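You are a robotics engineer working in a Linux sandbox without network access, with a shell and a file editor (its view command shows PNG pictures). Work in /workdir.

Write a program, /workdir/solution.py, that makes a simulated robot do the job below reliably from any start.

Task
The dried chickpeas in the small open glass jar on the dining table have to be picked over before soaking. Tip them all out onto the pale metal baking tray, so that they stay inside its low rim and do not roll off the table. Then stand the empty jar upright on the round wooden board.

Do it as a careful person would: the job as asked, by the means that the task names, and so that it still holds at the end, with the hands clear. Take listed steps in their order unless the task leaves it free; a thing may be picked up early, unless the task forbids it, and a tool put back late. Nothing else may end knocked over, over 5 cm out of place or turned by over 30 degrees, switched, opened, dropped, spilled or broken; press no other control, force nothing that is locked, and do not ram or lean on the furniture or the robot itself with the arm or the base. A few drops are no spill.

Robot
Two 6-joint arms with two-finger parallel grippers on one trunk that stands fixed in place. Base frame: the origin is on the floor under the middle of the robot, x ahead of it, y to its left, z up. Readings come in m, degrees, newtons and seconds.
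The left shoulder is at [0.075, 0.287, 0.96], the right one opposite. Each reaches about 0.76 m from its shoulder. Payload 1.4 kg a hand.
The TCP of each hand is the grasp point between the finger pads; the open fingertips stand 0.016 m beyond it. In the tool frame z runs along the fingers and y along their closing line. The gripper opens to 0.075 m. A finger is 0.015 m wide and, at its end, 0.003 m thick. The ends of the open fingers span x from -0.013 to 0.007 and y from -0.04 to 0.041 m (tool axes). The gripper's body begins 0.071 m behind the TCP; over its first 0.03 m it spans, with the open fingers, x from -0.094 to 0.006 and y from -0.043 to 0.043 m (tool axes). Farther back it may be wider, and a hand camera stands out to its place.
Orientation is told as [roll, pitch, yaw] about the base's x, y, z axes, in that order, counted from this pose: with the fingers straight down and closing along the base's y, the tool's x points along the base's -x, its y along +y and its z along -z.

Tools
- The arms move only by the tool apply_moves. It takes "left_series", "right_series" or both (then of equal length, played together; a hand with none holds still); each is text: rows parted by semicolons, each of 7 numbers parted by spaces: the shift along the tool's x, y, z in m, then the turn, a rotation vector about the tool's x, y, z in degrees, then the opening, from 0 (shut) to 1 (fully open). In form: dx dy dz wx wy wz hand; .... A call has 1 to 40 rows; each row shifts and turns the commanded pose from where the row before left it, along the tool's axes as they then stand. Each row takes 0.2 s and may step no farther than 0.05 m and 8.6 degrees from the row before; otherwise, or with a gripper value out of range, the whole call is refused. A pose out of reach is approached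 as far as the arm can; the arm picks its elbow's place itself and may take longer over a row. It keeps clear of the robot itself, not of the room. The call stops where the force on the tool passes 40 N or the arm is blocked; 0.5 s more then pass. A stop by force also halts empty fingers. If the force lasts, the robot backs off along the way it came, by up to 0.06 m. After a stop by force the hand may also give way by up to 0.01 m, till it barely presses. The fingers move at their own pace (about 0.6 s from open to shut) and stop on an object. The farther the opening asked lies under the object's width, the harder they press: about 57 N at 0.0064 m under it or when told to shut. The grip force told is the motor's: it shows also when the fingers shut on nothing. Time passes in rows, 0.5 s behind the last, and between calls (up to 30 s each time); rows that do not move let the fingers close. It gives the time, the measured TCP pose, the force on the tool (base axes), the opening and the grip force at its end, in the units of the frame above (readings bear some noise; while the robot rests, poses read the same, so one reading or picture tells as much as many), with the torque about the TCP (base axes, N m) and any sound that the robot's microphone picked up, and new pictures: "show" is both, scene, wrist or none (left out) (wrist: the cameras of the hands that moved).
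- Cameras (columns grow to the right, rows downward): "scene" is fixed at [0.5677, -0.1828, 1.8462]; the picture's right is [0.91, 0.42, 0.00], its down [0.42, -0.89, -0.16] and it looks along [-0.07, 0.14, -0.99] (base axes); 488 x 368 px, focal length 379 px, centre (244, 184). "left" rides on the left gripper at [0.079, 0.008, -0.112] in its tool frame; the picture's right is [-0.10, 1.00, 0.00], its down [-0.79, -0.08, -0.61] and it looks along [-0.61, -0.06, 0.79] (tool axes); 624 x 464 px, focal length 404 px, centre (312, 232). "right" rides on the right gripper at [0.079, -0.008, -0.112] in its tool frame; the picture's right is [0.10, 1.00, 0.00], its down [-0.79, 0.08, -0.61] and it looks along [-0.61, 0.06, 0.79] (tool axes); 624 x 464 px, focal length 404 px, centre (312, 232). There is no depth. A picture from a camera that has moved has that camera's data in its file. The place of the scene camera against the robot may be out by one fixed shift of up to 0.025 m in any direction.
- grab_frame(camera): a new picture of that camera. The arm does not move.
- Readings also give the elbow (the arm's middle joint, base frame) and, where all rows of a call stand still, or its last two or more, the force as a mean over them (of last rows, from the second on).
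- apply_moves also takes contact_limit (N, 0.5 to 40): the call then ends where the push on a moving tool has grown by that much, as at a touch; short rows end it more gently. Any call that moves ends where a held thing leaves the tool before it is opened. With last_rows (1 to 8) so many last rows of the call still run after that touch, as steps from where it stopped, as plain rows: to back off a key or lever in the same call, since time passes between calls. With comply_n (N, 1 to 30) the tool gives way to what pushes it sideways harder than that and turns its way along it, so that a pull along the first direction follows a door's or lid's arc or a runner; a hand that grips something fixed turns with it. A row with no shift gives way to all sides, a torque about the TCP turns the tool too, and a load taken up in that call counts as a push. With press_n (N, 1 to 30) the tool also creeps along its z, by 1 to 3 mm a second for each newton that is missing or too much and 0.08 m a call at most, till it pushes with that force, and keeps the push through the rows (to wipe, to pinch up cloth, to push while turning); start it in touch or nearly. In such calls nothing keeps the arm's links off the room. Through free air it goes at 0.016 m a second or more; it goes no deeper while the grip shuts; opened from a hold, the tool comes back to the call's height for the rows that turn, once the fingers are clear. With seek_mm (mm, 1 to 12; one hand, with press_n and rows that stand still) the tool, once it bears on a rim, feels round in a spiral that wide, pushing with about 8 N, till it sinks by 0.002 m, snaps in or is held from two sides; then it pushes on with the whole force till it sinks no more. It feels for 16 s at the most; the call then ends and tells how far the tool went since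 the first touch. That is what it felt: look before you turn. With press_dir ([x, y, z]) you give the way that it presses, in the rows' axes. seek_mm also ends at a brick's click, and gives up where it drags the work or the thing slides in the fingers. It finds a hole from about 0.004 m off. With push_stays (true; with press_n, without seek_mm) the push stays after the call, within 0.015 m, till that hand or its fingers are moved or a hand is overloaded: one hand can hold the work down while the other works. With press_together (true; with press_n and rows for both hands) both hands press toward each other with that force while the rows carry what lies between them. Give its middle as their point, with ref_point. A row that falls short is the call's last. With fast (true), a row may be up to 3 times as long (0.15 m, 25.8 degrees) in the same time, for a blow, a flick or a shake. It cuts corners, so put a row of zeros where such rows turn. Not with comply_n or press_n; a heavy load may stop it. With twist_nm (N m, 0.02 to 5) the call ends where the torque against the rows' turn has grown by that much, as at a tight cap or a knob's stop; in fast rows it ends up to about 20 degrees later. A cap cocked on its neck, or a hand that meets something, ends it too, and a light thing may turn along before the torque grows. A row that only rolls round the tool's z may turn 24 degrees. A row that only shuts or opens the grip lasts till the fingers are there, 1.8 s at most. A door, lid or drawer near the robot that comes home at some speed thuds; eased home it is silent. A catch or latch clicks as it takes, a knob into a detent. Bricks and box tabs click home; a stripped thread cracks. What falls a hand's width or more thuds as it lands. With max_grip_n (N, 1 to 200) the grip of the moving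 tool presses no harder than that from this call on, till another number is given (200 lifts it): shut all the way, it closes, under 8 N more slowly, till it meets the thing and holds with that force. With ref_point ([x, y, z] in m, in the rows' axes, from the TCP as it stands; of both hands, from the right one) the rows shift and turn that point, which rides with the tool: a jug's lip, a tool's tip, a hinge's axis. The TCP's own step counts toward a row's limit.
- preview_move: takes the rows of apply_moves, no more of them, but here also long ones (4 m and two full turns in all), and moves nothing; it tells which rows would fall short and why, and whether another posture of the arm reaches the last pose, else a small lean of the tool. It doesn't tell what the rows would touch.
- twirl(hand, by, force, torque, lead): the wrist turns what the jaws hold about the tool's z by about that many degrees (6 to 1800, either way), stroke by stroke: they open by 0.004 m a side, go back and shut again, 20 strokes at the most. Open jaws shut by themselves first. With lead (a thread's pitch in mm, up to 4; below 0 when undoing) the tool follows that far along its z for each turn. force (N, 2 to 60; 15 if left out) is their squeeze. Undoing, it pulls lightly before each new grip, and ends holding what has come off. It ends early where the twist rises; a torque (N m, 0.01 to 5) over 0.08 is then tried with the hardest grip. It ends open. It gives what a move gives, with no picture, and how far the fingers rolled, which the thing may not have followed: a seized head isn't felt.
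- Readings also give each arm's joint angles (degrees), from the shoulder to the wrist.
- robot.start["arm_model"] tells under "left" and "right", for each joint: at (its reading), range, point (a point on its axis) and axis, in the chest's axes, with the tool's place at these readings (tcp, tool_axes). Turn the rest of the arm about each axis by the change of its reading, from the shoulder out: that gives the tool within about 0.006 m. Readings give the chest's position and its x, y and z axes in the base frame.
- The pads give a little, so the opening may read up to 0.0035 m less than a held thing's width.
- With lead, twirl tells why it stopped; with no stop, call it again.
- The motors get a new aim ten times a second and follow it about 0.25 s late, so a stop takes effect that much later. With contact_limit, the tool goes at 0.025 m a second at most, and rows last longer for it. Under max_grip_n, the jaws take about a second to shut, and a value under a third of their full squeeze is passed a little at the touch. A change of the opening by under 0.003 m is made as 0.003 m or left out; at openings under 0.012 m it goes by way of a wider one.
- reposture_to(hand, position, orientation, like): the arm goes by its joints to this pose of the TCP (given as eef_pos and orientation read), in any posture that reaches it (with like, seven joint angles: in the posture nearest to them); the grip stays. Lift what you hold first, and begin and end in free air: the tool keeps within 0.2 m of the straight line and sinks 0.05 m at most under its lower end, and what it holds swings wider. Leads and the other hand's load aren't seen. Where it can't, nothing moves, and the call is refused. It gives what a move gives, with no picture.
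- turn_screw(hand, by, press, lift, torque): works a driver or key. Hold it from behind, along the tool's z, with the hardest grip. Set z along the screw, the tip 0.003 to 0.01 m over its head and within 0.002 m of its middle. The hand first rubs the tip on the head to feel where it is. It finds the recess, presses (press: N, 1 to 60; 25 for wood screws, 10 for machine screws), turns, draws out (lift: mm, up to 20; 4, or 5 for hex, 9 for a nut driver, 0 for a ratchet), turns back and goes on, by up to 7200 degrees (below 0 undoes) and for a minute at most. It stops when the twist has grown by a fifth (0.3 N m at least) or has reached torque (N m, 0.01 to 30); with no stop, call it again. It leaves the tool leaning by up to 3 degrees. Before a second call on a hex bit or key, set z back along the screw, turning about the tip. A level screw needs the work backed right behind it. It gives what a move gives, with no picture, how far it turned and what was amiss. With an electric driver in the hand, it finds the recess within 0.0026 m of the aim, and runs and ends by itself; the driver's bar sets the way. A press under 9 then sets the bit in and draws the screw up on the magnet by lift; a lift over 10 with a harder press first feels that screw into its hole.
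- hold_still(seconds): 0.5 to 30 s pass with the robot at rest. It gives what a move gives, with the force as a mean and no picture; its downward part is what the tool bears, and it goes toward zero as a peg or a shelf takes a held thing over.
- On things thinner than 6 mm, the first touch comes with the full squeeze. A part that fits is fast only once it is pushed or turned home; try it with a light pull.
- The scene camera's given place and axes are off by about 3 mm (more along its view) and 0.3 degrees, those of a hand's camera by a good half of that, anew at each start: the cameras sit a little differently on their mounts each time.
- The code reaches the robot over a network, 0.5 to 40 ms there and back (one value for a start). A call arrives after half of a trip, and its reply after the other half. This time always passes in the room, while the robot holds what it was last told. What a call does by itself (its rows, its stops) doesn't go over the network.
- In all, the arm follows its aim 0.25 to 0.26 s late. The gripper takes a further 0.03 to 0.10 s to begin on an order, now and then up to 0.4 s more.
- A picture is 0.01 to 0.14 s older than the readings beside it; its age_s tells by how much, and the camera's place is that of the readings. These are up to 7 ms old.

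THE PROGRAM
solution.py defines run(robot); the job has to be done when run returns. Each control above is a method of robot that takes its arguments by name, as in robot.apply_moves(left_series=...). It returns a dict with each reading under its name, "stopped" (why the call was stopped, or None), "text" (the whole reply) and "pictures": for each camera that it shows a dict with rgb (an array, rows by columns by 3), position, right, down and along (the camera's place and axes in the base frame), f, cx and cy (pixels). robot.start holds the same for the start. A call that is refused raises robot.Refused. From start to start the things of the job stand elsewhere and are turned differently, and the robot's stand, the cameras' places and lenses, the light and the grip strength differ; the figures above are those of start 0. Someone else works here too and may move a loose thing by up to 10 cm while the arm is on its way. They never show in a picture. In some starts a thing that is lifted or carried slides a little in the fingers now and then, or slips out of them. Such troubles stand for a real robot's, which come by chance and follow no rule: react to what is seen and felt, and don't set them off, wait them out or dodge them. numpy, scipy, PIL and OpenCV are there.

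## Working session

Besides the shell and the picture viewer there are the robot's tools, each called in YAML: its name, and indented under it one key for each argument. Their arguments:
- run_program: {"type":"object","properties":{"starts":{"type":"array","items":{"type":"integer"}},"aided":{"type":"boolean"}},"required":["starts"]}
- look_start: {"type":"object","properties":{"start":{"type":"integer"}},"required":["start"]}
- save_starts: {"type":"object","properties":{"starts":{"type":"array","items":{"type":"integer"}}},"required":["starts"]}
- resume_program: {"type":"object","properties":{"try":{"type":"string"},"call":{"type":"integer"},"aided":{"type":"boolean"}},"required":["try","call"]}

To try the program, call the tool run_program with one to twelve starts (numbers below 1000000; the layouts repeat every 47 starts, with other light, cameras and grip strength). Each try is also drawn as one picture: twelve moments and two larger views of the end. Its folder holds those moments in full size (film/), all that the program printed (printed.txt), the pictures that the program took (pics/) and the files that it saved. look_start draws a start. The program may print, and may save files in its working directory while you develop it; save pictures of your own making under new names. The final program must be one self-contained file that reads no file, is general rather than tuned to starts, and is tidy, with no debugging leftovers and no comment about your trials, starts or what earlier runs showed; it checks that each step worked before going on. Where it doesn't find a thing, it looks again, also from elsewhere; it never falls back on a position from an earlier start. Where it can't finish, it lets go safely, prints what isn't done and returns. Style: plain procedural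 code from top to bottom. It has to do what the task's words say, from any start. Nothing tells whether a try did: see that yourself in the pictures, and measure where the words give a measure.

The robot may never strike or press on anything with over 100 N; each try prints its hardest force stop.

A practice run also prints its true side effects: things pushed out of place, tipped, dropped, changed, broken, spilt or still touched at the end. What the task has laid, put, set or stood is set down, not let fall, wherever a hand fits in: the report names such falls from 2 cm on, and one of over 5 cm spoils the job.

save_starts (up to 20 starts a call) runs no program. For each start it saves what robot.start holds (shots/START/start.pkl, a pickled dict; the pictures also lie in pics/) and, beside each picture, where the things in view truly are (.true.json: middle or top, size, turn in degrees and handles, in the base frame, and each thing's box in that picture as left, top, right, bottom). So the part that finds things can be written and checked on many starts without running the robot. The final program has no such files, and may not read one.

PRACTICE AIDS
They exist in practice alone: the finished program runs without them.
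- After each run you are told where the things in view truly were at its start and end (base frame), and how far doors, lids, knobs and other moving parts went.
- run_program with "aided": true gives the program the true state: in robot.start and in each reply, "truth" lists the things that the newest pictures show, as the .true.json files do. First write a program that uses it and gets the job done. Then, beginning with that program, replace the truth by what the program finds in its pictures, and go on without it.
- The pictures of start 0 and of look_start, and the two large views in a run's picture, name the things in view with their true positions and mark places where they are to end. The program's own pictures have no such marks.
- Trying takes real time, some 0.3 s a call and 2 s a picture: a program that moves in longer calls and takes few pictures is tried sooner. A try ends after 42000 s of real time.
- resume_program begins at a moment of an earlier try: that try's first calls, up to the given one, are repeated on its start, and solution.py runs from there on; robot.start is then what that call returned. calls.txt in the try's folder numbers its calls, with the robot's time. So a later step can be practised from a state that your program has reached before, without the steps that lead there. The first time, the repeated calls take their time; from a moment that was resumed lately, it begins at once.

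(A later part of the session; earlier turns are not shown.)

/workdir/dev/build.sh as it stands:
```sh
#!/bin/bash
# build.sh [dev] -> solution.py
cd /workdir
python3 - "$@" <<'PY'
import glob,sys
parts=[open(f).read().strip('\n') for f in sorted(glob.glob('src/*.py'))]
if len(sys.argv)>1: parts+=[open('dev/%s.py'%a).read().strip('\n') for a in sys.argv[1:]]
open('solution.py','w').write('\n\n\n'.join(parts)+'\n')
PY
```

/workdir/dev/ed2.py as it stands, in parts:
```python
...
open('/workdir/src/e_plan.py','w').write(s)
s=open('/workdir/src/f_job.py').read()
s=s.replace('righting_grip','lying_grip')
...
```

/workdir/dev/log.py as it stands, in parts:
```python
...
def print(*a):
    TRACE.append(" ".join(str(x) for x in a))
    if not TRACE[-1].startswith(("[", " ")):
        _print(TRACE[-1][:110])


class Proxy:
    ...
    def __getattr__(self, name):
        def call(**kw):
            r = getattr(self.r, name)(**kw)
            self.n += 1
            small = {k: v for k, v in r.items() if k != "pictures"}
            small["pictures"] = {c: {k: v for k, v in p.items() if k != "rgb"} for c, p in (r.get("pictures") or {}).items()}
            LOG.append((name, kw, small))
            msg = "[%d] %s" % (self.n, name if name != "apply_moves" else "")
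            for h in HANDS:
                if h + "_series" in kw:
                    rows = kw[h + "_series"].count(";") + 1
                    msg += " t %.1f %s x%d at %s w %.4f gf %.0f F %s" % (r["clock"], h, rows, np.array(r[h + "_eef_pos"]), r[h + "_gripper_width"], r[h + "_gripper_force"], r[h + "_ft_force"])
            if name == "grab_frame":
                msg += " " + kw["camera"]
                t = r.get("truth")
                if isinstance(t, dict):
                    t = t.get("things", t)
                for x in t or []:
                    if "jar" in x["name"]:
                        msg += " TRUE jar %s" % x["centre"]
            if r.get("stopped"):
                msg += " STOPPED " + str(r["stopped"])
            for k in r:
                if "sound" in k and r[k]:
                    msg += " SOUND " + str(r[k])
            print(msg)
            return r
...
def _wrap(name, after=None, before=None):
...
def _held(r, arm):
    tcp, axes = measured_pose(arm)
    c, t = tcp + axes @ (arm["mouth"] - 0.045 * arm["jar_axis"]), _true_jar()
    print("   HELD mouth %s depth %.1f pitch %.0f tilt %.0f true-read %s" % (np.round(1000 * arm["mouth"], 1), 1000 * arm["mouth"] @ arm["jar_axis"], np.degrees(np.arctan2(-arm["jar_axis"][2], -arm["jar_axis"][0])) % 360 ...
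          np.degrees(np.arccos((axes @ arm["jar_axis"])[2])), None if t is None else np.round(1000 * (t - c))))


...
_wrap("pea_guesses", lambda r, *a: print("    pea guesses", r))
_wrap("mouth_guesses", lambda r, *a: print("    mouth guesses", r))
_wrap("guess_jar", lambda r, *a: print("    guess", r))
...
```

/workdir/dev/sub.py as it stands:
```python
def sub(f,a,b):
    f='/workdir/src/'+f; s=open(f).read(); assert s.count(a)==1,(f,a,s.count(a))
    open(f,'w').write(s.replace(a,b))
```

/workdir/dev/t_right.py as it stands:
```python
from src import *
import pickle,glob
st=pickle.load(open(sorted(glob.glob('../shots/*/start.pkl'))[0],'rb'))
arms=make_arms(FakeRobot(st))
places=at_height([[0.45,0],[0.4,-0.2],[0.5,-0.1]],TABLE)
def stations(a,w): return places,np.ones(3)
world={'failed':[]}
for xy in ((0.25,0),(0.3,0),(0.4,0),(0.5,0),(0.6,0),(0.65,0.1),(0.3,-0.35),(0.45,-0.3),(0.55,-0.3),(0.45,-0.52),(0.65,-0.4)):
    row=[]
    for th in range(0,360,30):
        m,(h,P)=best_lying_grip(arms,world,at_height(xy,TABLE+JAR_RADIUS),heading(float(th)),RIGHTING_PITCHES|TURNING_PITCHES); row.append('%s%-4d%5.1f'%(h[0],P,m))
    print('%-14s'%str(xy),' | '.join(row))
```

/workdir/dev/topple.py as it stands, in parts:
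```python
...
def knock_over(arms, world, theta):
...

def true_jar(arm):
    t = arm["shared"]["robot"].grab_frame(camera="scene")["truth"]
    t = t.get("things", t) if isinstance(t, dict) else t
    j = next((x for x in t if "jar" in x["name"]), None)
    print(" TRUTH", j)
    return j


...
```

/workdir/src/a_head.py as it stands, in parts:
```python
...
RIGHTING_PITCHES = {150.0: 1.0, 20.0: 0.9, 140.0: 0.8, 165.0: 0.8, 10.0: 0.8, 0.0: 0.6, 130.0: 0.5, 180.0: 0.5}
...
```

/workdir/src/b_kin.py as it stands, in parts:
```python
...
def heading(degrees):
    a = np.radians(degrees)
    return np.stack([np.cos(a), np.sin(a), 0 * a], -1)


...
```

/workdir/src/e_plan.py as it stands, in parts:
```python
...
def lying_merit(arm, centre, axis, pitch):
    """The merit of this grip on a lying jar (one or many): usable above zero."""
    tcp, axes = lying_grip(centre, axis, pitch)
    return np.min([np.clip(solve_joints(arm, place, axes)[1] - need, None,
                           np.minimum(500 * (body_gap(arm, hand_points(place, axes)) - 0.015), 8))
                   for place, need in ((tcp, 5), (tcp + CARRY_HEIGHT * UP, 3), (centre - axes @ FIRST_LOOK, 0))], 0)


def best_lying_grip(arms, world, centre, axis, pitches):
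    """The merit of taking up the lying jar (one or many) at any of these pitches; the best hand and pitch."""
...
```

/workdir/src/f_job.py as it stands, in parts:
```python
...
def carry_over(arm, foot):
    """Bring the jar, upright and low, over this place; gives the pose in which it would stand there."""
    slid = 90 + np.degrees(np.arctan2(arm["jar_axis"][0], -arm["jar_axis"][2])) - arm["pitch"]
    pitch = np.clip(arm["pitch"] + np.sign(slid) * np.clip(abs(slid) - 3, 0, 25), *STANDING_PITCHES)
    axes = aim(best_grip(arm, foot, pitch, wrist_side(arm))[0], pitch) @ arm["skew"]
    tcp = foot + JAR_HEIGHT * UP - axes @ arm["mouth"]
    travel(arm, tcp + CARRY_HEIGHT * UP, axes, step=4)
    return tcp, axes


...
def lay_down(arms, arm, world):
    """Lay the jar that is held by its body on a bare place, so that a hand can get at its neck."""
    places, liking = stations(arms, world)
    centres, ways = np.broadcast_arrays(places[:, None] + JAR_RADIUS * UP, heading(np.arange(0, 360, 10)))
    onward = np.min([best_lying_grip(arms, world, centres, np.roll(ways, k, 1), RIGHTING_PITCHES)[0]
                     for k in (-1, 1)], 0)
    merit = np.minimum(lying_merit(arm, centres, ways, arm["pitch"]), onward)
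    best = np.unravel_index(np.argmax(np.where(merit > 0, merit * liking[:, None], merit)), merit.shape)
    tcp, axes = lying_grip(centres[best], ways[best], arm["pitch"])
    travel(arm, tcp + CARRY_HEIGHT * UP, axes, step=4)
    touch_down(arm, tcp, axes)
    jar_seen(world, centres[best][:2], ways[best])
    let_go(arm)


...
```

```bash
cd /workdir/dev; python3 - <<'E'
from sub import sub
sub('f_job.py','''    onward = np.min([best_lying_grip(arms, world, centres, np.roll(ways, k, 1), RIGHTING_PITCHES)[0]
                     for k in (-1, 1)], 0)
    merit = np.minimum(lying_merit(arm, centres, ways, arm["pitch"]), onward)
''','''    onward = best_lying_grip(arms, world, centres, ways, RIGHTING_PITCHES)[0]
    merit = np.min([lying_merit(arm, centres, ways, arm["pitch"]), np.roll(onward, 1, 1), np.roll(onward, -1, 1)], 0)
''')
sub('f_job.py','heading(np.arange(0, 360, 10)))','heading(np.arange(0, 360, 15)))')
E
sed -i 's/^def stations(a,w): return places,np.ones(3)/import src; src.stations=lambda a,w:(places,np.ones(3))/' t_right.py; python3 t_right.py
```

```text
(0.25, 0)      r10    6.4 | l20    7.2 | l150   8.0 | l150   2.5 | r-48   1.2 | r-20  -2.5 | r180  -9.0 | l-20  -2.5 | l-48   1.2 | r150   2.5 | r150   8.0 | r20    7.2
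(0.3, 0)       r10    6.4 | l20    7.2 | l150   8.0 | l150   8.0 | l165   6.4 | r-20   0.8 | r180  -6.8 | l-20   0.8 | r165   6.4 | r150   8.0 | r150   8.0 | r20    7.2
(0.4, 0)       r-20   1.6 | l0     4.8 | l150   8.0 | l150   8.0 | l150   8.0 | r150   7.8 | r150   7.8 | r150   7.8 | r150   8.0 | r150   8.0 | r150   8.0 | r0     4.8
(0.5, 0)       r-20   1.6 | r-20   1.6 | r-20   1.6 | l150   8.0 | l150   8.0 | r150   8.0 | r150   8.0 | r150   8.0 | r150   8.0 | r150   8.0 | l-20   1.6 | r-35   1.6
(0.6, 0)       r-48   1.2 | r-35   1.6 | r-48   1.2 | l130 -24.9 | l150   6.5 | l150   8.0 | r150   8.0 | r150   8.0 | r150   6.7 | r130 -24.8 | l-48   1.2 | l-35   1.6
(0.65, 0.1)    l-48   1.2 | l-48   0.6 | r-48 -47.6 | l130 -69.7 | l140   6.4 | l150   8.0 | l150   8.0 | r130   4.0 | r130 -20.6 | l-48 -69.5 | l-48   1.2 | l-35   1.6
(0.3, -0.35)   r10    6.4 | r20    7.2 | r20    7.2 | r20    7.2 | r165   6.4 | r180  -2.3 | r180  -6.8 | r180  -2.3 | r165   6.4 | r20    7.2 | r20    7.2 | r10    6.4
(0.45, -0.3)   r0     4.8 | r0     4.8 | r10    6.4 | r20    7.2 | r150   8.0 | r150   8.0 | r150   8.0 | r150   8.0 | r150   8.0 | r20    7.2 | r10    6.4 | r0     4.8
(0.55, -0.3)   r-20   1.6 | r-20   1.6 | r-20   1.6 | r180  -3.3 | r150   8.0 | r150   8.0 | r150   8.0 | r150   8.0 | r150   8.0 | r0    -3.3 | r-20   1.6 | r-20   1.6
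(0.45, -0.52)  r-20   1.6 | r0     4.8 | r165   6.4 | r150   8.0 | r150   8.0 | r150   8.0 | r150   8.0 | r150   8.0 | r165   6.4 | r0     4.8 | r-20   1.6 | r-20   1.6
(0.65, -0.4)   r-35   1.6 | r-35   1.6 | r-48 -44.2 | r150 -83.1 | r140   6.4 | r150   8.0 | r150   8.0 | r150   8.0 | r130 -44.1 | r-35 -84.0 | r-48   1.2 | r-35   1.6
```

```bash
cd /workdir/dev; python3 - <<'E'
s=open('topple.py').read()
s=s[:s.index('def true_jar')]+'''_stand = stand_on_board


def stand_on_board(arms, world):
    if world.get("knocked"):
        return _stand(arms, world)
    theta = float(arms["right"]["shared"]["robot"].start["pictures"]["scene"]["rgb"].sum() % 240) - 120
    print("THETA", theta)
    knock_over(arms, world, theta)
    world["knocked"] = True
'''
open('topple.py','w').write(s)
s=open('log.py').read()
s=s.replace('''_wrap("mouth_guesses", lambda r, *a: print("    mouth guesses", r))''','''_wrap("changed_guesses", lambda r, *a: print("    changed guesses", r))
_wrap("find_lying", lambda r, *a: print("    lying %.2f %s heading %.0f rise %.0f" % (r[0], r[1], np.degrees(np.arctan2(r[2][1], r[2][0])), np.degrees(np.arcsin(r[2][2])))))
_wrap("best_lying_grip", lambda r, *a: print("    lying grip", "%.1f" % np.max(r[0]), r[1]))''')
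s=s.replace('''msg += " TRUE jar %s" % x["centre"]''','''msg += " TRUE jar %s tilt %s" % (x["centre"], x.get("tilt"))''')
s=s.replace('np.degrees(np.arctan2(-arm["jar_axis"][2], -arm["jar_axis"][0])) % 360','90 + np.degrees(np.arctan2(arm["jar_axis"][0], -arm["jar_axis"][2]))')
open('log.py','w').write(s)
E
./build.sh log topple; cd ..; python3 -c "import solution"
```

```text
(no output)
```

run_program:
  starts: [1,3,7,10,13,6]
  aided: true

```text
start 1: the program ran to its end; ended at 322 s after 242 calls; force stops 0; side effects: none; picture: runs/030_start1/film.png
truly, at the start (base frame, m): jelly jar middle [0.283, 0.061, 0.8], turned 63.0 degrees; baking tray middle [0.672, -0.078, 0.764], turned 45.0 degrees; round serving board middle [0.438, 0.269, 0.763], turned 45.0 degrees
truly, at the end (base frame, m): jelly jar middle [0.441, 0.254, 0.816], turned -116.0 degrees; baking tray middle [0.672, -0.078, 0.764], turned 45.0 degrees; round serving board middle [0.438, 0.269, 0.763], turned 45.0 degrees; wicker flower vase middle [0.436, 0.654, 0.919], turned 45.0 degrees
Taking the job up again: the jar has slid to the fingertips
Taking the job up again: the jar has slid to the fingertips
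Taking the job up again: the right arm was stopped: stopped in row 5 (right hand): the held thing left the too
Taking the job up again: the right arm was stopped: stopped in row 5 (right hand): the held thing left the too
THETA 107.0
LAY left 152.0 9.140924081462467
Done: the chickpeas lie on the tray and the empty jar stands on the board.

start 3: the program ran to its end; ended at 397 s after 192 calls; force stops 0; side effects: empty jar tipped; picture: runs/030_start3/film.png
truly, at the start (base frame, m): jelly jar middle [0.368, 0.033, 0.8], turned 111.0 degrees; baking tray middle [0.707, -0.113, 0.764], turned 45.0 degrees; round serving board middle [0.474, 0.233, 0.763], turned 45.0 degrees
truly, at the end (base frame, m): jelly jar middle [0.462, 0.034, 0.79], turned -2.0 degrees; baking tray middle [0.707, -0.113, 0.764], turned 45.0 degrees; round serving board middle [0.474, 0.233, 0.763], turned 45.0 degrees; wicker flower vase middle [0.471, 0.618, 0.919], turned 45.0 degrees
THETA 85.0
LAY left 152.0 9.140924081462467
Taking the job up again: the jar is not where it was expected
Taking the job up again: the jar is not where it was expected
Taking the job up again: the jar is not where it was expected
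Taking the job up again: the jar is not where it was expected
Taking the job up again: the jar is not where it was expected
Taking the job up again: the jar is not where it was expected
Taking the job up again: the jar is not where it was expected
Taking the job up again: the jar is not where it was expected
Taking the job up again: the jar is not where it was expected
Taking the job up again: the jar is not where it was expected
Taking the job up again: the jar is not where it was expected
Taking the job up again: the jar is not where it was expected
Taking the job up again: the jar is not where it was expected
Taking the job up again: the jar is not where it was expected
Taking the job up again: the jar is not where it was expected
Taking the job up again: the jar is not where it was expected
Taking the job up again: the jar is not where it was expected
Taking the job up again: the jar is not where it was expected
Taking the job up again: the jar is not where it was expected
Taking the job up again: the jar is not where it was expected
Taking the job up again: the jar is not where it was expected
Taking the job up again: the jar is not where it was expected
Taking the job up again: the jar is not where it was expected
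Taking the job up again: the jar is not where it was expected
Taking the job up again: the jar is not where it was expected
Taking the job up again: the jar is not where it was expected
Taking the job up again: the jar is not where it was expected
Taking the job up again: the jar is not where it was expected
Not done: the jar is not known to stand on the board.

start 7: the program ran to its end; ended at 200 s after 144 calls; force stops 0; side effects: none; picture: runs/030_start7/film.png
truly, at the start (base frame, m): jelly jar middle [0.443, -0.059, 0.8], turned 79.0 degrees; baking tray middle [0.707, -0.113, 0.764], turned 45.0 degrees; round serving board middle [0.474, 0.233, 0.763], turned 45.0 degrees
truly, at the end (base frame, m): jelly jar middle [0.479, 0.243, 0.816], turned -173.0 degrees; baking tray middle [0.707, -0.113, 0.764], turned 45.0 degrees; round serving board middle [0.474, 0.233, 0.763], turned 45.0 degrees; wicker flower vase middle [0.471, 0.618, 0.919], turned 45.0 degrees
truly, parts that move: near table leaf slides from 0 (shut) to 300 (open) mm: 0 at the start, 0 to 0 on the way, 0 at the end
THETA -71.0
LAY right 152.0 9.140924081462467
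Done: the chickpeas lie on the tray and the empty jar stands on the board.

start 10: the program ran to its end; ended at 301 s after 211 calls; force stops 0; side effects: none; picture: runs/030_start10/film.png
truly, at the start (base frame, m): jelly jar middle [0.484, -0.07, 0.8], turned -56.0 degrees; baking tray middle [0.778, -0.113, 0.764], turned 45.0 degrees; round serving board middle [0.441, 0.183, 0.763], turned -132.0 degrees
truly, at the end (base frame, m): jelly jar middle [0.448, 0.186, 0.816], turned 66.0 degrees; baking tray middle [0.778, -0.113, 0.764], turned 45.0 degrees; round serving board middle [0.441, 0.183, 0.763], turned -132.0 degrees; wicker flower vase middle [0.542, 0.618, 0.919], turned 45.0 degrees
truly, parts that move: far table leaf slides from 0 (shut) to 300 (open) mm: 0 at the start, 0 to 0 on the way, 0 at the end
THETA 74.0
Taking the job up again: the jar is not where it was expected
THETA 74.0
Taking the job up again: the jar gives way to the fingers
THETA 74.0
LAY left 50.0 3.6775897414585668
Taking the job up again: the left arm was stopped: stopped in row 4 (left hand): the held thing left the tool;
Done: the chickpeas lie on the tray and the empty jar stands on the board.

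start 13: the program ran to its end; ended at 204 s after 146 calls; force stops 0; side effects: none; picture: runs/030_start13/film.png
truly, at the start (base frame, m): jelly jar middle [0.389, 0.133, 0.8], turned -86.0 degrees; baking tray middle [0.57, -0.23, 0.764], turned 0.0 degrees; round serving board middle [0.65, 0.18, 0.763], turned 0.0 degrees
truly, at the end (base frame, m): jelly jar middle [0.62, 0.206, 0.816], turned -62.0 degrees; baking tray middle [0.57, -0.23, 0.764], turned 0.0 degrees; round serving board middle [0.65, 0.18, 0.763], turned 0.0 degrees
truly, parts that move: far table leaf slides from 0 (shut) to 300 (open) mm: 0 at the start, 0 to 0 on the way, 0 at the end; near table leaf slides from 0 (shut) to 300 (open) mm: 0 at the start, 0 to 0 on the way, 0 at the end
THETA -94.0
LAY right 152.0 9.140924081462467
Done: the chickpeas lie on the tray and the empty jar stands on the board.

start 6: the program ran to its end; ended at 1172 s after 719 calls; force stops 0; side effects: none; picture: runs/030_start6/film.png
truly, at the start (base frame, m): jelly jar middle [0.407, 0.014, 0.8], turned 101.0 degrees; baking tray middle [0.742, -0.078, 0.764], turned 45.0 degrees; round serving board middle [0.509, 0.269, 0.763], turned 45.0 degrees
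truly, at the end (base frame, m): jelly jar middle [0.433, 0.019, 0.8], turned 32.0 degrees; baking tray middle [0.742, -0.078, 0.764], turned 45.0 degrees; round serving board middle [0.509, 0.269, 0.763], turned 45.0 degrees; wicker flower vase middle [0.506, 0.653, 0.919], turned 45.0 degrees
truly, parts that move: far table leaf slides from 0 (shut) to 300 (open) mm: 0 at the start, 0 to 0 on the way, 0 at the end
thing left the too
THETA -14.0
LAY right 152.0 -18.814366690113673
Taking the job up again: the right arm was stopped: stopped in row 10 (right hand): the held thing left the to
THETA -14.0
Taking the job up again: the jar is not where it was expected
THETA -14.0
Taking the job up again: the jar is not where it was expected
THETA -14.0
Taking the job up again: the jar is not where it was expected
THETA -14.0
Taking the job up again: the jar stands elsewhere
THETA -14.0
LAY right 152.0 -18.05440583666632
Taking the job up again: a pose is out of the right arm's reach
THETA -14.0
LAY right 152.0 -15.154110128184936
Taking the job up again: a pose is out of the right arm's reach
THETA -14.0
LAY right 152.0 -16.862732916616274
Taking the job up again: the right arm was stopped: stopped in row 7 (right hand): the held thing left the too
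THETA -14.0
LAY right 152.0 -18.737693899436124
Taking the job up again: a pose is out of the right arm's reach
THETA -14.0
LAY right 152.0 -14.790959008080648
Taking the job up again: the right arm was stopped: stopped in row 1 (right hand): the held thing left the too
THETA -14.0
LAY right 152.0 -17.140802590586798
Taking the job up again: a pose is out of the right arm's reach
THETA -14.0
Taking the job up again: the right arm was stopped: stopped in row 5 (right hand): the held thing left the too
THETA -14.0
LAY right 152.0 -16.579491665824385
Taking the job up again: a pose is out of the right arm's reach
THETA -14.0
LAY right 152.0 -15.74122352702437
Taking the job up again: a pose is out of the right arm's reach
THETA -14.0
LAY right 152.0 -16.88082884365457
Taking the job up again: a pose is out of the right arm's reach
THETA -14.0
LAY right 152.0 -17.80342829911237
Taking the job up again: a pose is out of the right arm's reach
THETA -14.0
LAY right 152.0 -14.943281849562766
Taking the job up again: a pose is out of the right arm's reach
THETA -14.0
LAY right 152.0 -16.6659175836244
Taking the job up again: a pose is out of the right arm's reach
THETA -14.0
LAY right 152.0 -15.768745900579892
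Taking the job up again: a pose is out of the right arm's reach
THETA -14.0
LAY right 152.0 -16.46047271626486
Taking the job up again: the right arm was stopped: stopped in row 7 (right hand): the held thing left the too
THETA -14.0
LAY right 152.0 -15.351656818530842
Taking the job up again: the right arm was stopped: stopped in row 6 (right hand): the held thing left the too
Not done: the jar is not known to stand on the board.
```

```bash
cd /workdir; for s in 1 7 13 10; do echo "=== $s"; awk '/THETA/{p=1} p' runs/030_start$s/trace.txt | cut -c1-190 | grep -v -E "^ +(tray|board|carry)" | head -75; done
```

```text
=== 1
THETA 107.0
 == PICK left 152.0 [0.3424 0.0424]
[158]  t 214.3 left x17 at [0.3373 0.0401 0.9291] w 0.0749 gf 0 F [-2.7, 1.2, 1.1]
[159] grab_frame left TRUE jar [0.334, 0.046, 0.8] tilt 0
   ring [0.3324 0.0468 0.8476] axis [0.05 0.01 1.  ] sup 1.00
    sight [0.3353 0.0472 0.8475] off [ -2.    7.1 -81.6]
[160]  t 216.6 left x6 at [0.3347 0.0422 0.8751] w 0.0749 gf 0 F [0.1, -0.3, 0.5]
[161] grab_frame left TRUE jar [0.334, 0.046, 0.8] tilt 0
   ring [0.3351 0.0478 0.8478] axis [ 0.05 -0.01  1.  ] sup 0.97
    sight [0.3363 0.0478 0.8478] off [  1.6   5.6 -27.3]
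[162]  t 218.2 left x4 at [0.3344 0.0428 0.8441] w 0.0749 gf 0 F [-0.8, -1.3, 2.3]
[163] grab_frame left TRUE jar [0.334, 0.046, 0.8] tilt 0
   ring [0.3365 0.0479 0.8481] axis [ 0.04 -0.03  1.  ] sup 0.89
[164]  t 220.2 left x4 at [0.3331 0.0433 0.8423] w 0.0590 gf 5 F [-3.9, -0.6, 1.2]
[165]  t 220.9 left x1 at [0.3339 0.0426 0.8425] w 0.0587 gf 4 F [-7.1, -0.3, 4.6]
[166]  t 221.9 left x2 at [0.3347 0.0405 0.8465] w 0.0544 gf 57 F [1.3, 1.5, 2.9]
[167]  t 222.7 left x1 at [0.3352 0.041  0.8465] w 0.0544 gf 58 F [-2.4, -0.1, 4.0]
[168]  t 224.2 left x5 at [0.3338 0.0419 0.8748] w 0.0544 gf 58 F [2.7, 0.5, -3.8]
[169]  t 224.9 left x1 at [0.3345 0.0423 0.8842] w 0.0544 gf 57 F [-4.4, -1.0, -2.4]
[170] grab_frame left TRUE jar [0.335, 0.048, 0.838] tilt 4
   ring [0.3376 0.046  0.8881] axis [ 0.04 -0.11  0.99] sup 0.92
   HELD mouth [ 1.4 -0.8 -6. ] depth 3.6 pitch 158 tilt 5 true-read [-3. -2. -5.]
LAY left 152.0 9.140924081462467
[171]  t 232.0 left x32 at [0.3483 0.0793 0.8475] w 0.0544 gf 57 F [4.3, -2.1, -2.9]
[172]  t 233.2 left x3 at [0.353  0.0756 0.8285] w 0.0544 gf 57 F [1.8, -0.3, 0.7]
[173]  t 235.1 left x5 at [0.3535 0.0756 0.8283] w 0.0749 gf 0 F [-1.1, 1.2, 0.7]
[174]  t 236.2 left x3 at [0.3483 0.0818 0.8602] w 0.0749 gf 0 F [-0.8, -0.2, -2.1]
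[175]  t 237.3 left x3 at [0.348  0.0829 0.9015] w 0.0749 gf 0 F [0.1, -0.6, -1.9]
[176]  t 238.1 left x1 at [0.3487 0.0827 0.9132] w 0.0749 gf 0 F [-0.7, -0.4, -2.5]
[177]  t 240.8 left x11 at [0.2557 0.3318 1.1054] w 0.0749 gf 0 F [-0.8, -3.2, -5.2]
[178] grab_frame scene TRUE jar [0.357, 0.041, 0.79] tilt 92
    changed guesses [(array([0.3504, 0.0324]), array([-0.3827,  0.9239,  0.    ])), (array([0.3504, 0.0294]), array([0., 0., 1.]))]
    guess (array([0.3504, 0.0324]), array([-0.3827,  0.9239,  0.    ]))
    lying grip 8.0 ('left', 150.0)
 == PICK left 150.0 [0.3504 0.0324]
[179]  t 246.3 left x10 at [0.3116 0.1266 0.8822] w 0.0749 gf 0 F [-2.2, 1.0, 0.8]
[180] grab_frame left TRUE jar [0.357, 0.041, 0.79] tilt 92
    lying 0.62 [0.356  0.0407 0.7832] heading 109 rise -2
    lying 0.43 [0.3616 0.0216 0.7859] heading -70 rise -2
[181]  t 250.4 left x7 at [0.3378 0.083  0.8458] w 0.0749 gf 0 F [-4.3, 2.8, 0.3]
[182] grab_frame left TRUE jar [0.357, 0.041, 0.79] tilt 92
    lying 0.63 [0.356  0.0407 0.7852] heading 108 rise -1
[183]  t 252.8 left x3 at [0.3455 0.0775 0.8242] w 0.0749 gf 0 F [0.0, 0.3, 2.9]
[184] grab_frame left TRUE jar [0.357, 0.041, 0.79] tilt 92
    lying 0.67 [0.3559 0.0416 0.7866] heading 108 rise -1
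[185]  t 254.7 left x1 at [0.344  0.0786 0.818 ] w 0.0749 gf 0 F [-0.3, 0.3, 2.2]
[186] grab_frame left TRUE jar [0.357, 0.041, 0.79] tilt 92
    lying 0.66 [0.356  0.0435 0.787 ] heading 108 rise -1
[187]  t 257.1 left x3 at [0.3443 0.0805 0.7879] w 0.0749 gf 0 F [-0.2, -0.6, 3.2]
[188]  t 257.9 left x1 at [0.3434 0.0811 0.7827] w 0.0749 gf 0 F [-0.9, -0.1, 2.6]
[189]  t 259.2 left x4 at [0.3431 0.0823 0.7814] w 0.0590 gf 0 F [-0.6, 0.4, -0.1]
[190]  t 260.0 left x1 at [0.3428 0.0794 0.7794] w 0.0590 gf 0 F [-0.2, 1.6, 1.8]
[191]  t 260.9 left x2 at [0.3434 0.0792 0.7798] w 0.0547 gf 57 F [-2.1, 3.4, 1.3]
[192]  t 261.6 left x1 at [0.3434 0.0792 0.7798] w 0.0547 gf 57 F [-1.1, 3.0, 1.1]
[193]  t 262.8 left x3 at [0.3348 0.0853 0.8045] w 0.0547 gf 58 F [0.1, 0.7, -4.0]
[194]  t 263.6 left x1 at [0.3429 0.0803 0.8171] w 0.0547 gf 58 F [5.4, -2.0, -3.5]
[195] grab_frame left TRUE jar [0.356, 0.038, 0.826] tilt 92
   ring [0.3411 0.0818 0.8248] axis [-0.3   0.95 -0.  ] sup 0.90
   HELD mouth [-2.3 -1.2 -7.6] depth 2.0 pitch 149 tilt 90 true-read [ 1. -1.  1.]
[196]  t 268.4 left x20 at [0.3913 0.0116 0.8835] w 0.0547 gf 58 F [-2.5, 7.7, 0.4]
 == SET [0.384 0.01  0.755]
[197] grab_frame left TRUE jar [0.383, 0.003, 0.836] tilt 4
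   ring [0.3846 0.0075 0.8872] axis [0.04 0.05 1.  ] sup 0.88
   HELD mouth [-1.1 -1.  -8.5] depth 3.2 pitch 150 tilt 4 true-read [-0. -2. -6.]
[198]  t 269.3 left x1 at [0.3914 0.0115 0.8832] w 0.0547 gf 57 F [-1.2, 3.3, -1.0]
[199]  t 270.4 left x3 at [0.3922 0.0136 0.8607] w 0.0547 gf 57 F [0.8, -1.2, 0.4]
[200]  t 271.3 left x2 at [0.3918 0.0144 0.8537] w 0.0547 gf 57 F [0.3, 1.1, 0.3]
[201]  t 272.3 left x2 at [0.3917 0.0145 0.8484] w 0.0547 gf 56 F [-1.0, 4.8, 0.7]
[202]  t 273.2 left x2 at [0.3916 0.014  0.8483] w 0.0547 gf 57 F [-1.2, 4.1, 2.6]
[203]  t 274.1 left x2 at [0.3919 0.0131 0.8485] w 0.0547 gf 57 F [-0.1, -0.8, 2.2]
[204]  t 274.9 left x1 at [0.3918 0.013  0.8486] w 0.0547 gf 57 F [-1.3, 2.9, 2.0]
[205]  t 277.8 left x5 at [0.3916 0.0129 0.8488] w 0.0749 gf 0 F [-0.7, -0.2, -0.1]
[206]  t 279.5 left x6 at [0.3912 0.0138 0.9269] w 0.0749 gf 0 F [0.6, -1.0, -2.3]
[207] grab_frame left TRUE jar [0.386, 0.008, 0.8] tilt 0
   ring [0.3872 0.0109 0.8501] axis [ 0.   -0.03  1.  ] sup 0.99
=== 7
THETA -71.0
 == PICK right 152.0 [ 0.4601 -0.0079]
[56]  t 90.9 right x29 at [ 0.4617 -0.0125  0.9315] w 0.0749 gf 0 F [-3.9, -10.9, 0.5]
[57] grab_frame right TRUE jar [0.459, -0.013, 0.8] tilt 0
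   ring [ 0.4591 -0.0101  0.8531] axis [0.02 0.03 1.  ] sup 1.00
    sight [ 0.4603 -0.0083  0.8532] off [ -1.4   4.2 -78.3]
[58]  t 92.8 right x5 at [ 0.4622 -0.0115  0.8812] w 0.0749 gf 0 F [-2.5, -5.2, -0.6]
[59] grab_frame right TRUE jar [0.459, -0.013, 0.8] tilt 0
   ring [ 0.4598 -0.0081  0.8524] axis [0.02 0.04 1.  ] sup 0.97
    sight [ 0.4603 -0.0072  0.8525] off [ -1.9   4.3 -28.7]
[60]  t 94.5 right x5 at [ 0.4637 -0.0102  0.8489] w 0.0749 gf 0 F [-4.8, -11.2, 2.9]
[61] grab_frame right TRUE jar [0.459, -0.013, 0.8] tilt 0
   ring [ 0.4607 -0.0074  0.852 ] axis [0.02 0.04 1.  ] sup 0.97
[62]  t 96.2 right x4 at [ 0.4635 -0.0085  0.8489] w 0.0581 gf 0 F [-2.2, -6.5, 1.7]
[63]  t 96.9 right x1 at [ 0.4635 -0.0089  0.8459] w 0.0581 gf 1 F [-1.6, -3.1, 2.4]
[64]  t 98.5 right x2 at [ 0.4639 -0.0085  0.8509] w 0.0528 gf 59 F [-1.3, -3.6, 2.7]
[65]  t 99.2 right x1 at [ 0.4639 -0.0085  0.8509] w 0.0528 gf 59 F [-2.2, -3.4, 2.9]
[66]  t 100.7 right x5 at [ 0.4612 -0.011   0.8725] w 0.0528 gf 58 F [-0.9, -2.7, -3.9]
[67]  t 101.5 right x1 at [ 0.4644 -0.0081  0.8893] w 0.0528 gf 59 F [3.7, 9.0, -5.2]
[68] grab_frame right TRUE jar [0.459, -0.009, 0.837] tilt 2
   ring [ 0.4621 -0.0051  0.8917] axis [ 0.06 -0.01  1.  ] sup 0.81
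   HELD mouth [ 0.4 -0.8 -4.4] depth 2.2 pitch 155 tilt 4 true-read [ -0.  -4. -10.]
LAY right 152.0 9.140924081462467
[69]  t 104.7 right x12 at [ 0.4866 -0.0771  0.8506] w 0.0528 gf 59 F [10.6, 5.6, -0.5]
[70]  t 105.8 right x3 at [ 0.4847 -0.0757  0.8308] w 0.0528 gf 59 F [1.3, 1.3, 1.2]
[71]  t 107.9 right x5 at [ 0.486  -0.0742  0.8302] w 0.0749 gf 0 F [2.4, 2.5, 0.4]
[72]  t 109.0 right x3 at [ 0.4853 -0.0803  0.8594] w 0.0749 gf 0 F [0.0, 0.7, -1.8]
[73]  t 110.1 right x3 at [ 0.4861 -0.0808  0.903 ] w 0.0749 gf 0 F [-4.4, -2.0, -3.6]
[74]  t 111.0 right x1 at [ 0.486  -0.081   0.9136] w 0.0749 gf 0 F [-7.5, -3.3, -3.7]
[75]  t 118.7 right x36 at [ 0.1604 -0.4731  1.1082] w 0.0749 gf 0 F [1.8, 1.1, -2.9]
[76] grab_frame scene TRUE jar [0.464, -0.049, 0.79] tilt 91
    changed guesses [(array([ 0.4681, -0.0359]), array([ 0.3827, -0.9239,  0.    ])), (array([ 0.4711, -0.0419]), array([0., 0., 1.]))]
    guess (array([ 0.4681, -0.0359]), array([ 0.3827, -0.9239,  0.    ]))
    lying grip 5.9 ('right', 20.0)
 == PICK right 20.0 [ 0.4681 -0.0359]
[77]  t 125.4 right x21 at [ 0.4697 -0.0421  0.9313] w 0.0749 gf 0 F [-12.2, -4.5, -3.3]
[78] grab_frame right TRUE jar [0.464, -0.049, 0.79] tilt 91
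    lying 0.56 [ 0.46   -0.0524  0.7904] heading -70 rise 0
    lying 0.45 [ 0.4678 -0.0502  0.786 ] heading 113 rise 0
[79]  t 129.6 right x9 at [ 0.4734 -0.0874  0.8542] w 0.0749 gf 0 F [7.3, 2.0, -0.4]
[80] grab_frame right TRUE jar [0.464, -0.049, 0.79] tilt 91
    lying 0.31 [ 0.461  -0.0516  0.789 ] heading -70 rise 0
[81]  t 132.0 right x4 at [ 0.4759 -0.0879  0.8311] w 0.0749 gf 0 F [0.2, 0.1, 1.4]
[82] grab_frame right TRUE jar [0.464, -0.049, 0.79] tilt 91
    lying 0.31 [ 0.462  -0.0517  0.7881] heading -69 rise -1
[83]  t 133.7 right x1 at [ 0.4738 -0.0895  0.8172] w 0.0749 gf 0 F [-3.6, -0.3, -0.3]
[84] grab_frame right TRUE jar [0.464, -0.049, 0.79] tilt 91
    lying 0.32 [ 0.4633 -0.052   0.7868] heading -70 rise -2
[85]  t 135.9 right x4 at [ 0.4792 -0.09    0.7889] w 0.0749 gf 0 F [-2.7, 0.6, 1.6]
[86]  t 136.6 right x1 at [ 0.4793 -0.0893  0.7848] w 0.0749 gf 0 F [1.6, 1.9, 1.8]
[87]  t 138.2 right x4 at [ 0.4766 -0.0902  0.7819] w 0.0590 gf 0 F [-3.8, 0.3, 1.6]
[88]  t 139.0 right x1 at [ 0.4769 -0.0865  0.7822] w 0.0590 gf 0 F [6.1, 0.2, -0.3]
[89]  t 140.3 right x2 at [ 0.4763 -0.0856  0.7811] w 0.0545 gf 58 F [-0.4, -1.6, 1.4]
[90]  t 141.0 right x1 at [ 0.4763 -0.0856  0.7811] w 0.0545 gf 58 F [-0.6, -0.4, 0.8]
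[91]  t 142.3 right x4 at [ 0.4713 -0.0893  0.8006] w 0.0545 gf 58 F [2.9, 0.5, -3.9]
[92]  t 143.0 right x1 at [ 0.4787 -0.0877  0.8211] w 0.0545 gf 58 F [4.1, 1.2, -3.6]
[93] grab_frame right TRUE jar [0.466, -0.05, 0.828] tilt 91
   HELD mouth [-3.5  0.  -5.3] depth 5.0 pitch 20 tilt 91 true-read [1. 0. 2.]
[94]  t 148.7 right x25 at [ 0.4486 -0.0029  0.8781] w 0.0540 gf 55 F [3.1, 1.5, -2.0]
 == SET [ 0.448 -0.006  0.755]
[95] grab_frame right TRUE jar [0.437, -0.009, 0.84] tilt 3
   HELD mouth [-3.5  0.  -5.3] depth 5.0 pitch 20 tilt 6 true-read [-5. -2.  1.]
[96]  t 149.4 right x1 at [ 0.4485 -0.0028  0.878 ] w 0.0540 gf 55 F [3.0, 0.9, -2.3]
[97]  t 150.5 right x3 at [ 0.4507 -0.0028  0.8636] w 0.0540 gf 55 F [-0.4, -1.5, 0.8]
[98]  t 151.4 right x2 at [ 0.4509 -0.003   0.8586] w 0.0540 gf 55 F [0.0, 0.5, 2.1]
[99]  t 152.4 right x2 at [ 0.4517 -0.0026  0.8517] w 0.0540 gf 55 F [-1.6, -0.5, 2.8]
[100]  t 153.3 right x2 at [ 0.4505 -0.0026  0.8452] w 0.0540 gf 55 F [-2.3, -0.9, 1.5]
[101]  t 154.2 right x2 at [ 0.4509 -0.0032  0.8385] w 0.0540 gf 56 F [-0.3, -1.0, 1.2]
[102]  t 155.1 right x2 at [ 0.4528 -0.0022  0.8378] w 0.0540 gf 55 F [-0.2, 0.2, 1.2]
[103]  t 156.0 right x2 at [0.4541 0.0002 0.8377] w 0.0540 gf 56 F [1.7, 0.6, 2.2]
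[104]  t 156.7 right x1 at [ 0.4545 -0.0002  0.838 ] w 0.0540 gf 55 F [1.6, 0.8, -2.0]
[105]  t 158.2 right x5 at [ 0.4543 -0.      0.8379] w 0.0749 gf 0 F [2.1, 0.4, -0.8]
[106]  t 160.0 right x6 at [ 0.4082 -0.037   0.9068] w 0.0749 gf 0 F [3.9, 3.7, -3.1]
[107] grab_frame right TRUE jar [0.444, -0.006, 0.8] tilt 0
   ring [ 0.4462 -0.0098  0.8395] axis [0.01 0.03 1.  ] sup 0.51
=== 13
THETA -94.0
 == PICK right 152.0 [ 0.4208 -0.0043]
[57]  t 91.6 right x30 at [ 0.423  -0.0074  0.9324] w 0.0749 gf 0 F [-1.1, -7.0, 0.7]
[58] grab_frame right TRUE jar [0.413, -0.004, 0.8] tilt 0
   ring [ 0.4219 -0.0111  0.8432] axis [0.   0.05 1.  ] sup 1.00
    sight [ 0.4221 -0.0079  0.8431] off [ -0.9  -0.5 -89.3]
[59]  t 93.9 right x7 at [ 0.425  -0.0064  0.8749] w 0.0749 gf 0 F [-0.9, 0.4, 1.0]
[60] grab_frame right TRUE jar [0.413, -0.004, 0.8] tilt 0
   ring [ 0.4216 -0.0113  0.8439] axis [-0.    0.02  1.  ] sup 0.97
    sight [ 0.4216 -0.0104  0.8438] off [ -3.4  -4.  -31.1]
[61]  t 94.8 right x1 at [ 0.4231 -0.0117  0.8676] w 0.0749 gf 0 F [1.1, 7.4, -1.8]
[62] grab_frame right TRUE jar [0.413, -0.004, 0.8] tilt 0
   ring [ 0.4218 -0.0112  0.8446] axis [-0.01  0.02  1.  ] sup 0.97
    sight [ 0.4218 -0.0106  0.8446] off [ -1.3   1.1 -23. ]
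[63]  t 96.4 right x4 at [ 0.4248 -0.0124  0.8432] w 0.0749 gf 0 F [-1.7, -1.0, 2.2]
[64] grab_frame right TRUE jar [0.413, -0.004, 0.8] tilt 0
   ring [ 0.4214 -0.0109  0.8442] axis [0.01 0.   1.  ] sup 0.92
[65]  t 97.5 right x1 at [ 0.4247 -0.0139  0.8393] w 0.0749 gf 0 F [-0.6, 3.5, -1.2]
[66] grab_frame right TRUE jar [0.413, -0.004, 0.8] tilt 0
   ring [ 0.4212 -0.0109  0.8446] axis [0.01 0.   1.  ] sup 0.94
[67]  t 99.7 right x4 at [ 0.4251 -0.0129  0.8432] w 0.0592 gf 6 F [-0.9, -2.5, 0.7]
[68]  t 100.4 right x1 at [ 0.425  -0.0126  0.8428] w 0.0592 gf 6 F [-1.8, -2.5, 4.0]
[69]  t 101.5 right x2 at [ 0.4256 -0.0122  0.844 ] w 0.0570 gf 51 F [-2.4, -4.2, 5.0]
[70]  t 102.3 right x1 at [ 0.4256 -0.0122  0.844 ] w 0.0570 gf 51 F [-3.3, -3.9, 4.4]
[71]  t 103.8 right x5 at [ 0.4239 -0.0161  0.8668] w 0.0549 gf 53 F [0.8, 0.3, -3.6]
[72]  t 104.5 right x1 at [ 0.4251 -0.0127  0.8809] w 0.0549 gf 53 F [0.7, 3.8, -3.4]
[73] grab_frame right TRUE jar [0.414, -0.002, 0.834] tilt 3
   ring [ 0.4233 -0.0109  0.8796] axis [ 0.06 -0.04  1.  ] sup 0.90
   HELD mouth [-2.4 -0.5 -1.7] depth -1.5 pitch 157 tilt 4 true-read [-6.  8. -1.]
LAY right 152.0 9.140924081462467
[74]  t 107.7 right x12 at [ 0.4383 -0.0431  0.8488] w 0.0549 gf 53 F [7.9, 6.2, -1.0]
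[75]  t 108.8 right x3 at [ 0.4418 -0.0399  0.8305] w 0.0549 gf 53 F [-0.4, 0.0, -0.3]
[76]  t 111.2 right x5 at [ 0.4421 -0.0388  0.8303] w 0.0749 gf 0 F [-3.8, -2.1, -0.7]
[77]  t 112.3 right x3 at [ 0.4399 -0.0445  0.8617] w 0.0749 gf 0 F [-5.2, -2.9, -2.9]
[78]  t 113.4 right x3 at [ 0.44   -0.0447  0.8998] w 0.0749 gf 0 F [-1.0, -0.3, -2.5]
[79]  t 114.3 right x1 at [ 0.4408 -0.0446  0.9137] w 0.0749 gf 0 F [7.3, 5.8, 0.1]
[80]  t 119.1 right x21 at [ 0.1608 -0.4735  1.11  ] w 0.0749 gf 0 F [1.4, 2.1, -5.0]
[81] grab_frame scene TRUE jar [0.439, 0.001, 0.79] tilt 91
    changed guesses [(array([ 0.4318, -0.0113]), array([-0.1305, -0.9914,  0.    ])), (array([ 0.4318, -0.0113]), array([0., 0., 1.]))]
    guess (array([ 0.4318, -0.0113]), array([-0.1305, -0.9914,  0.    ]))
    lying grip 8.0 ('right', 150.0)
 == PICK right 150.0 [ 0.4318 -0.0113]
[82]  t 125.8 right x21 at [ 0.4146 -0.1165  0.8832] w 0.0749 gf 0 F [-6.8, -1.9, 0.3]
[83] grab_frame right TRUE jar [0.439, 0.001, 0.79] tilt 91
    lying 0.68 [ 0.4357 -0.0045  0.7803] heading -97 rise 0
    lying 0.46 [0.4383 0.0187 0.7809] heading 83 rise -2
[84]  t 129.8 right x8 at [ 0.4292 -0.0448  0.8497] w 0.0749 gf 0 F [-7.6, -4.4, -0.2]
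[85] grab_frame right TRUE jar [0.439, 0.001, 0.79] tilt 91
    lying 0.64 [ 0.4354 -0.0026  0.7816] heading -98 rise 0
[86]  t 131.9 right x3 at [ 0.4347 -0.041   0.8239] w 0.0749 gf 0 F [0.7, -0.6, 1.6]
[87] grab_frame right TRUE jar [0.439, 0.001, 0.79] tilt 91
    lying 0.66 [ 0.4373 -0.0021  0.7825] heading -97 rise -0
[88]  t 133.8 right x1 at [ 0.4337 -0.0418  0.815 ] w 0.0749 gf 0 F [1.3, 0.4, 2.0]
[89] grab_frame right TRUE jar [0.439, 0.001, 0.79] tilt 91
    lying 0.65 [ 0.4381 -0.0029  0.7824] heading -98 rise -1
[90]  t 136.2 right x4 at [ 0.4328 -0.0423  0.7837] w 0.0749 gf 0 F [0.8, 0.1, 2.0]
[91]  t 137.0 right x1 at [ 0.4322 -0.0423  0.7777] w 0.0749 gf 0 F [-5.1, -2.0, 2.0]
[92]  t 139.2 right x4 at [ 0.432  -0.0436  0.7762] w 0.0592 gf 6 F [0.3, 0.8, 1.3]
[93]  t 139.9 right x1 at [ 0.4308 -0.0412  0.7762] w 0.0592 gf 6 F [-4.1, -4.6, 1.4]
[94]  t 141.1 right x2 at [ 0.4319 -0.0405  0.7766] w 0.0549 gf 54 F [-2.2, -1.7, 0.6]
[95]  t 141.8 right x1 at [ 0.4318 -0.0405  0.7764] w 0.0549 gf 54 F [-1.1, -1.5, 3.6]
[96]  t 143.1 right x4 at [ 0.4212 -0.0483  0.7947] w 0.0549 gf 54 F [-0.6, -0.1, -3.1]
[97]  t 144.0 right x1 at [ 0.4319 -0.0414  0.815 ] w 0.0549 gf 54 F [5.3, 1.4, -3.9]
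[98] grab_frame right TRUE jar [0.437, 0.007, 0.827] tilt 91
   ring [ 0.4329 -0.0387  0.8222] axis [-0.14 -0.99  0.01] sup 0.93
   HELD mouth [-6.  -0.6 -4.8] depth -2.7 pitch 149 tilt 89 true-read [-2.  1.  5.]
[99]  t 148.9 right x21 at [ 0.4216 -0.0064  0.8891] w 0.0549 gf 53 F [-3.1, -8.7, -0.7]
 == SET [ 0.416 -0.006  0.755]
[100] grab_frame right TRUE jar [0.41, 0.008, 0.842] tilt 4
   ring [ 0.4168 -0.0021  0.8867] axis [ 0.   -0.06  1.  ] sup 0.88
   HELD mouth [-5.5 -0.5 -4.1] depth -2.7 pitch 149 tilt 3 true-read [-7.  8.  0.]
[101]  t 149.8 right x1 at [ 0.4216 -0.0063  0.8891] w 0.0549 gf 53 F [-1.3, -5.9, -1.7]
[102]  t 150.9 right x3 at [ 0.4212 -0.0091  0.8664] w 0.0549 gf 54 F [-1.6, -4.8, 1.5]
[103]  t 151.8 right x2 at [ 0.4213 -0.0087  0.8625] w 0.0549 gf 53 F [-0.6, -3.0, 0.3]
[104]  t 152.8 right x2 at [ 0.4212 -0.0077  0.8569] w 0.0549 gf 54 F [0.2, -1.1, 0.8]
=== 10
THETA 74.0
 == PICK left 60.0 [ 0.4728 -0.0401]
[58]  t 89.6 left x16 at [ 0.4426 -0.0147  0.9267] w 0.0751 gf 0 F [-8.3, 6.1, -2.6]
[59] grab_frame left TRUE jar [0.48, -0.041, 0.8] tilt 0
   ring [ 0.4804 -0.0429  0.8483] axis [0.01 0.01 1.  ] sup 0.85
    sight [ 0.4813 -0.042   0.8484] off [ 38.7 -27.3 -78.3]
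[60]  t 91.8 left x6 at [ 0.4713 -0.0351  0.878 ] w 0.0751 gf 0 F [-6.9, 5.3, -0.4]
[61] grab_frame left TRUE jar [0.528, -0.099, 0.8] tilt 0
   ring None
Taking the job up again: the jar is not where it was expected
[62]  t 93.1 left x3 at [ 0.4724 -0.0348  0.9028] w 0.0751 gf 0 F [-7.1, 4.2, -2.5]
[63]  t 96.6 left x15 at [0.259  0.333  1.1095] w 0.0751 gf 0 F [-0.3, -0.5, -1.4]
[64] grab_frame scene TRUE jar [0.528, -0.099, 0.8] tilt 0
    changed guesses [(array([ 0.5223, -0.091 ]), array([0., 0., 1.])), (array([ 0.5133, -0.082 ]), array([ 0.6088, -0.7934,  0.    ]))]
    guess (array([ 0.5223, -0.091 ]), array([0., 0., 1.]))
THETA 74.0
 == PICK left 50.0 [ 0.5223 -0.091 ]
[65]  t 102.5 left x18 at [ 0.4888 -0.0606  0.9224] w 0.0751 gf 0 F [-6.8, 5.8, -0.6]
[66] grab_frame left TRUE jar [0.528, -0.099, 0.8] tilt 0
   ring [ 0.5283 -0.1018  0.8483] axis [0.   0.02 1.  ] sup 0.72
    sight [ 0.5284 -0.1008  0.8477] off [ 39.6 -40.2 -74.7]
[67]  t 104.8 left x7 at [ 0.518  -0.0899  0.8745] w 0.0751 gf 0 F [-7.7, 7.4, -0.2]
[68] grab_frame left TRUE jar [0.528, -0.099, 0.8] tilt 0
   ring [ 0.5259 -0.1015  0.8495] axis [0.01 0.01 1.  ] sup 0.54
    sight [ 0.526  -0.1011  0.8494] off [  8.  -11.2 -25.1]
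[69]  t 105.8 left x1 at [ 0.5169 -0.0926  0.8745] w 0.0751 gf 0 F [-3.3, 2.2, 0.9]
[70] grab_frame left TRUE jar [0.528, -0.099, 0.8] tilt 0
   ring [ 0.5259 -0.1022  0.8498] axis [0.   0.02 1.  ] sup 0.51
    sight [ 0.526  -0.1018  0.8496] off [  9.1  -9.2 -24.9]
[71]  t 107.4 left x4 at [ 0.528  -0.1024  0.8476] w 0.0751 gf 0 F [-9.8, 8.1, -0.4]
[72] grab_frame left TRUE jar [0.528, -0.099, 0.8] tilt 0
   ring [ 0.5293 -0.1044  0.8461] axis [ 0.07 -0.05  1.  ] sup 0.54
[73]  t 108.3 left x1 at [ 0.534  -0.1076  0.8459] w 0.0751 gf 0 F [-1.1, 0.1, 1.2]
[74] grab_frame left TRUE jar [0.528, -0.099, 0.8] tilt 0
   ring [ 0.526  -0.1003  0.8496] axis [ 0.01 -0.01  1.  ] sup 0.64
[75]  t 109.2 left x1 at [ 0.5241 -0.1004  0.8276] w 0.0751 gf 0 F [7.2, -5.9, -1.1]
[76] grab_frame left TRUE jar [0.528, -0.099, 0.8] tilt 0
   ring [ 0.5499 -0.1184  0.8458] axis [ 0.11 -0.06  0.99] sup 0.74
Taking the job up again: the jar gives way to the fingers
[77]  t 111.1 left x6 at [ 0.5291 -0.1042  0.9306] w 0.0751 gf 0 F [-1.8, 1.5, -0.5]
[78]  t 115.2 left x18 at [0.2573 0.3345 1.1069] w 0.0751 gf 0 F [0.5, -1.8, -5.1]
[79] grab_frame scene TRUE jar [0.528, -0.099, 0.8] tilt 0
THETA 74.0
 == PICK left 50.0 [ 0.526  -0.1018]
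[80]  t 119.8 left x19 at [ 0.4922 -0.0712  0.9248] w 0.0751 gf 0 F [-7.5, 6.4, -2.7]
[81] grab_frame left TRUE jar [0.528, -0.099, 0.8] tilt 0
   ring [ 0.5283 -0.1014  0.8485] axis [0.   0.02 1.  ] sup 0.76
    sight [ 0.5285 -0.1003  0.8482] off [ 36.3 -29.1 -76.6]
[82]  t 121.9 left x6 at [ 0.5156 -0.0919  0.8745] w 0.0751 gf 0 F [-6.9, 5.6, 0.2]
[83] grab_frame left TRUE jar [0.528, -0.099, 0.8] tilt 0
   ring [ 0.5274 -0.0995  0.8495] axis [0.01 0.01 1.  ] sup 0.54
    sight [ 0.5275 -0.0991  0.8495] off [ 11.9  -7.2 -25. ]
[84]  t 123.5 left x4 at [ 0.5305 -0.1026  0.8489] w 0.0751 gf 0 F [3.4, -2.4, 0.3]
[85] grab_frame left TRUE jar [0.528, -0.099, 0.8] tilt 0
   ring None
[86]  t 125.1 left x4 at [ 0.5309 -0.1034  0.8491] w 0.0580 gf 0 F [-6.4, 4.2, -0.9]
[87]  t 125.8 left x1 at [ 0.5316 -0.104   0.8465] w 0.0580 gf 0 F [0.5, -0.6, 1.2]
[88]  t 127.5 left x2 at [ 0.5322 -0.1058  0.8463] w 0.0531 gf 59 F [-0.1, 0.1, 1.9]
[89]  t 128.3 left x1 at [ 0.5322 -0.1059  0.8463] w 0.0531 gf 59 F [0.1, -0.7, 2.2]
[90]  t 129.6 left x4 at [ 0.5294 -0.1055  0.8764] w 0.0531 gf 59 F [-0.8, 1.3, -1.3]
[91]  t 130.3 left x1 at [ 0.5314 -0.1048  0.8809] w 0.0531 gf 59 F [-5.0, 5.7, -1.9]
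[92] grab_frame left TRUE jar [0.527, -0.097, 0.835] tilt 4
   ring None
   HELD mouth [ 0.2  0.  -3.8] depth 2.8 pitch 50 tilt 1 true-read [-2.  6. -4.]
LAY left 50.0 3.6775897414585668
[93]  t 134.1 left x15 at [ 0.5502 -0.0286  0.8445] w 0.0531 gf 59 F [-13.4, 5.2, -1.2]
[94]  t 135.2 left x3 at [ 0.5484 -0.0313  0.824 ] w 0.0531 gf 58 F [6.5, -1.8, -0.3]
[95]  t 137.3 left x5 at [ 0.5473 -0.0342  0.8232] w 0.0745 gf 0 F [-4.1, 0.8, -0.9]
[96]  t 138.4 left x3 at [ 0.5459 -0.0136  0.8527] w 0.0745 gf 0 F [11.1, -3.2, -0.8]
[97]  t 139.8 left x4 at [ 0.5452 -0.0128  0.9141] w 0.0745 gf 0 F [-5.6, 1.2, -2.1]
[98]  t 140.5 left x1 at [ 0.5453 -0.0126  0.9289] w 0.0745 gf 0 F [-2.4, -0.6, -1.3]
[99]  t 144.8 left x19 at [0.2573 0.3335 1.1116] w 0.0745 gf 0 F [-0.4, 0.1, -0.5]
[100] grab_frame scene TRUE jar [0.554, -0.059, 0.79] tilt 92
    changed guesses [(array([ 0.555 , -0.0518]), array([0.1305, 0.9914, 0.    ])), (array([ 0.558 , -0.0518]), array([0., 0., 1.]))]
    guess (array([ 0.555 , -0.0518]), array([0.1305, 0.9914, 0.    ]))
```

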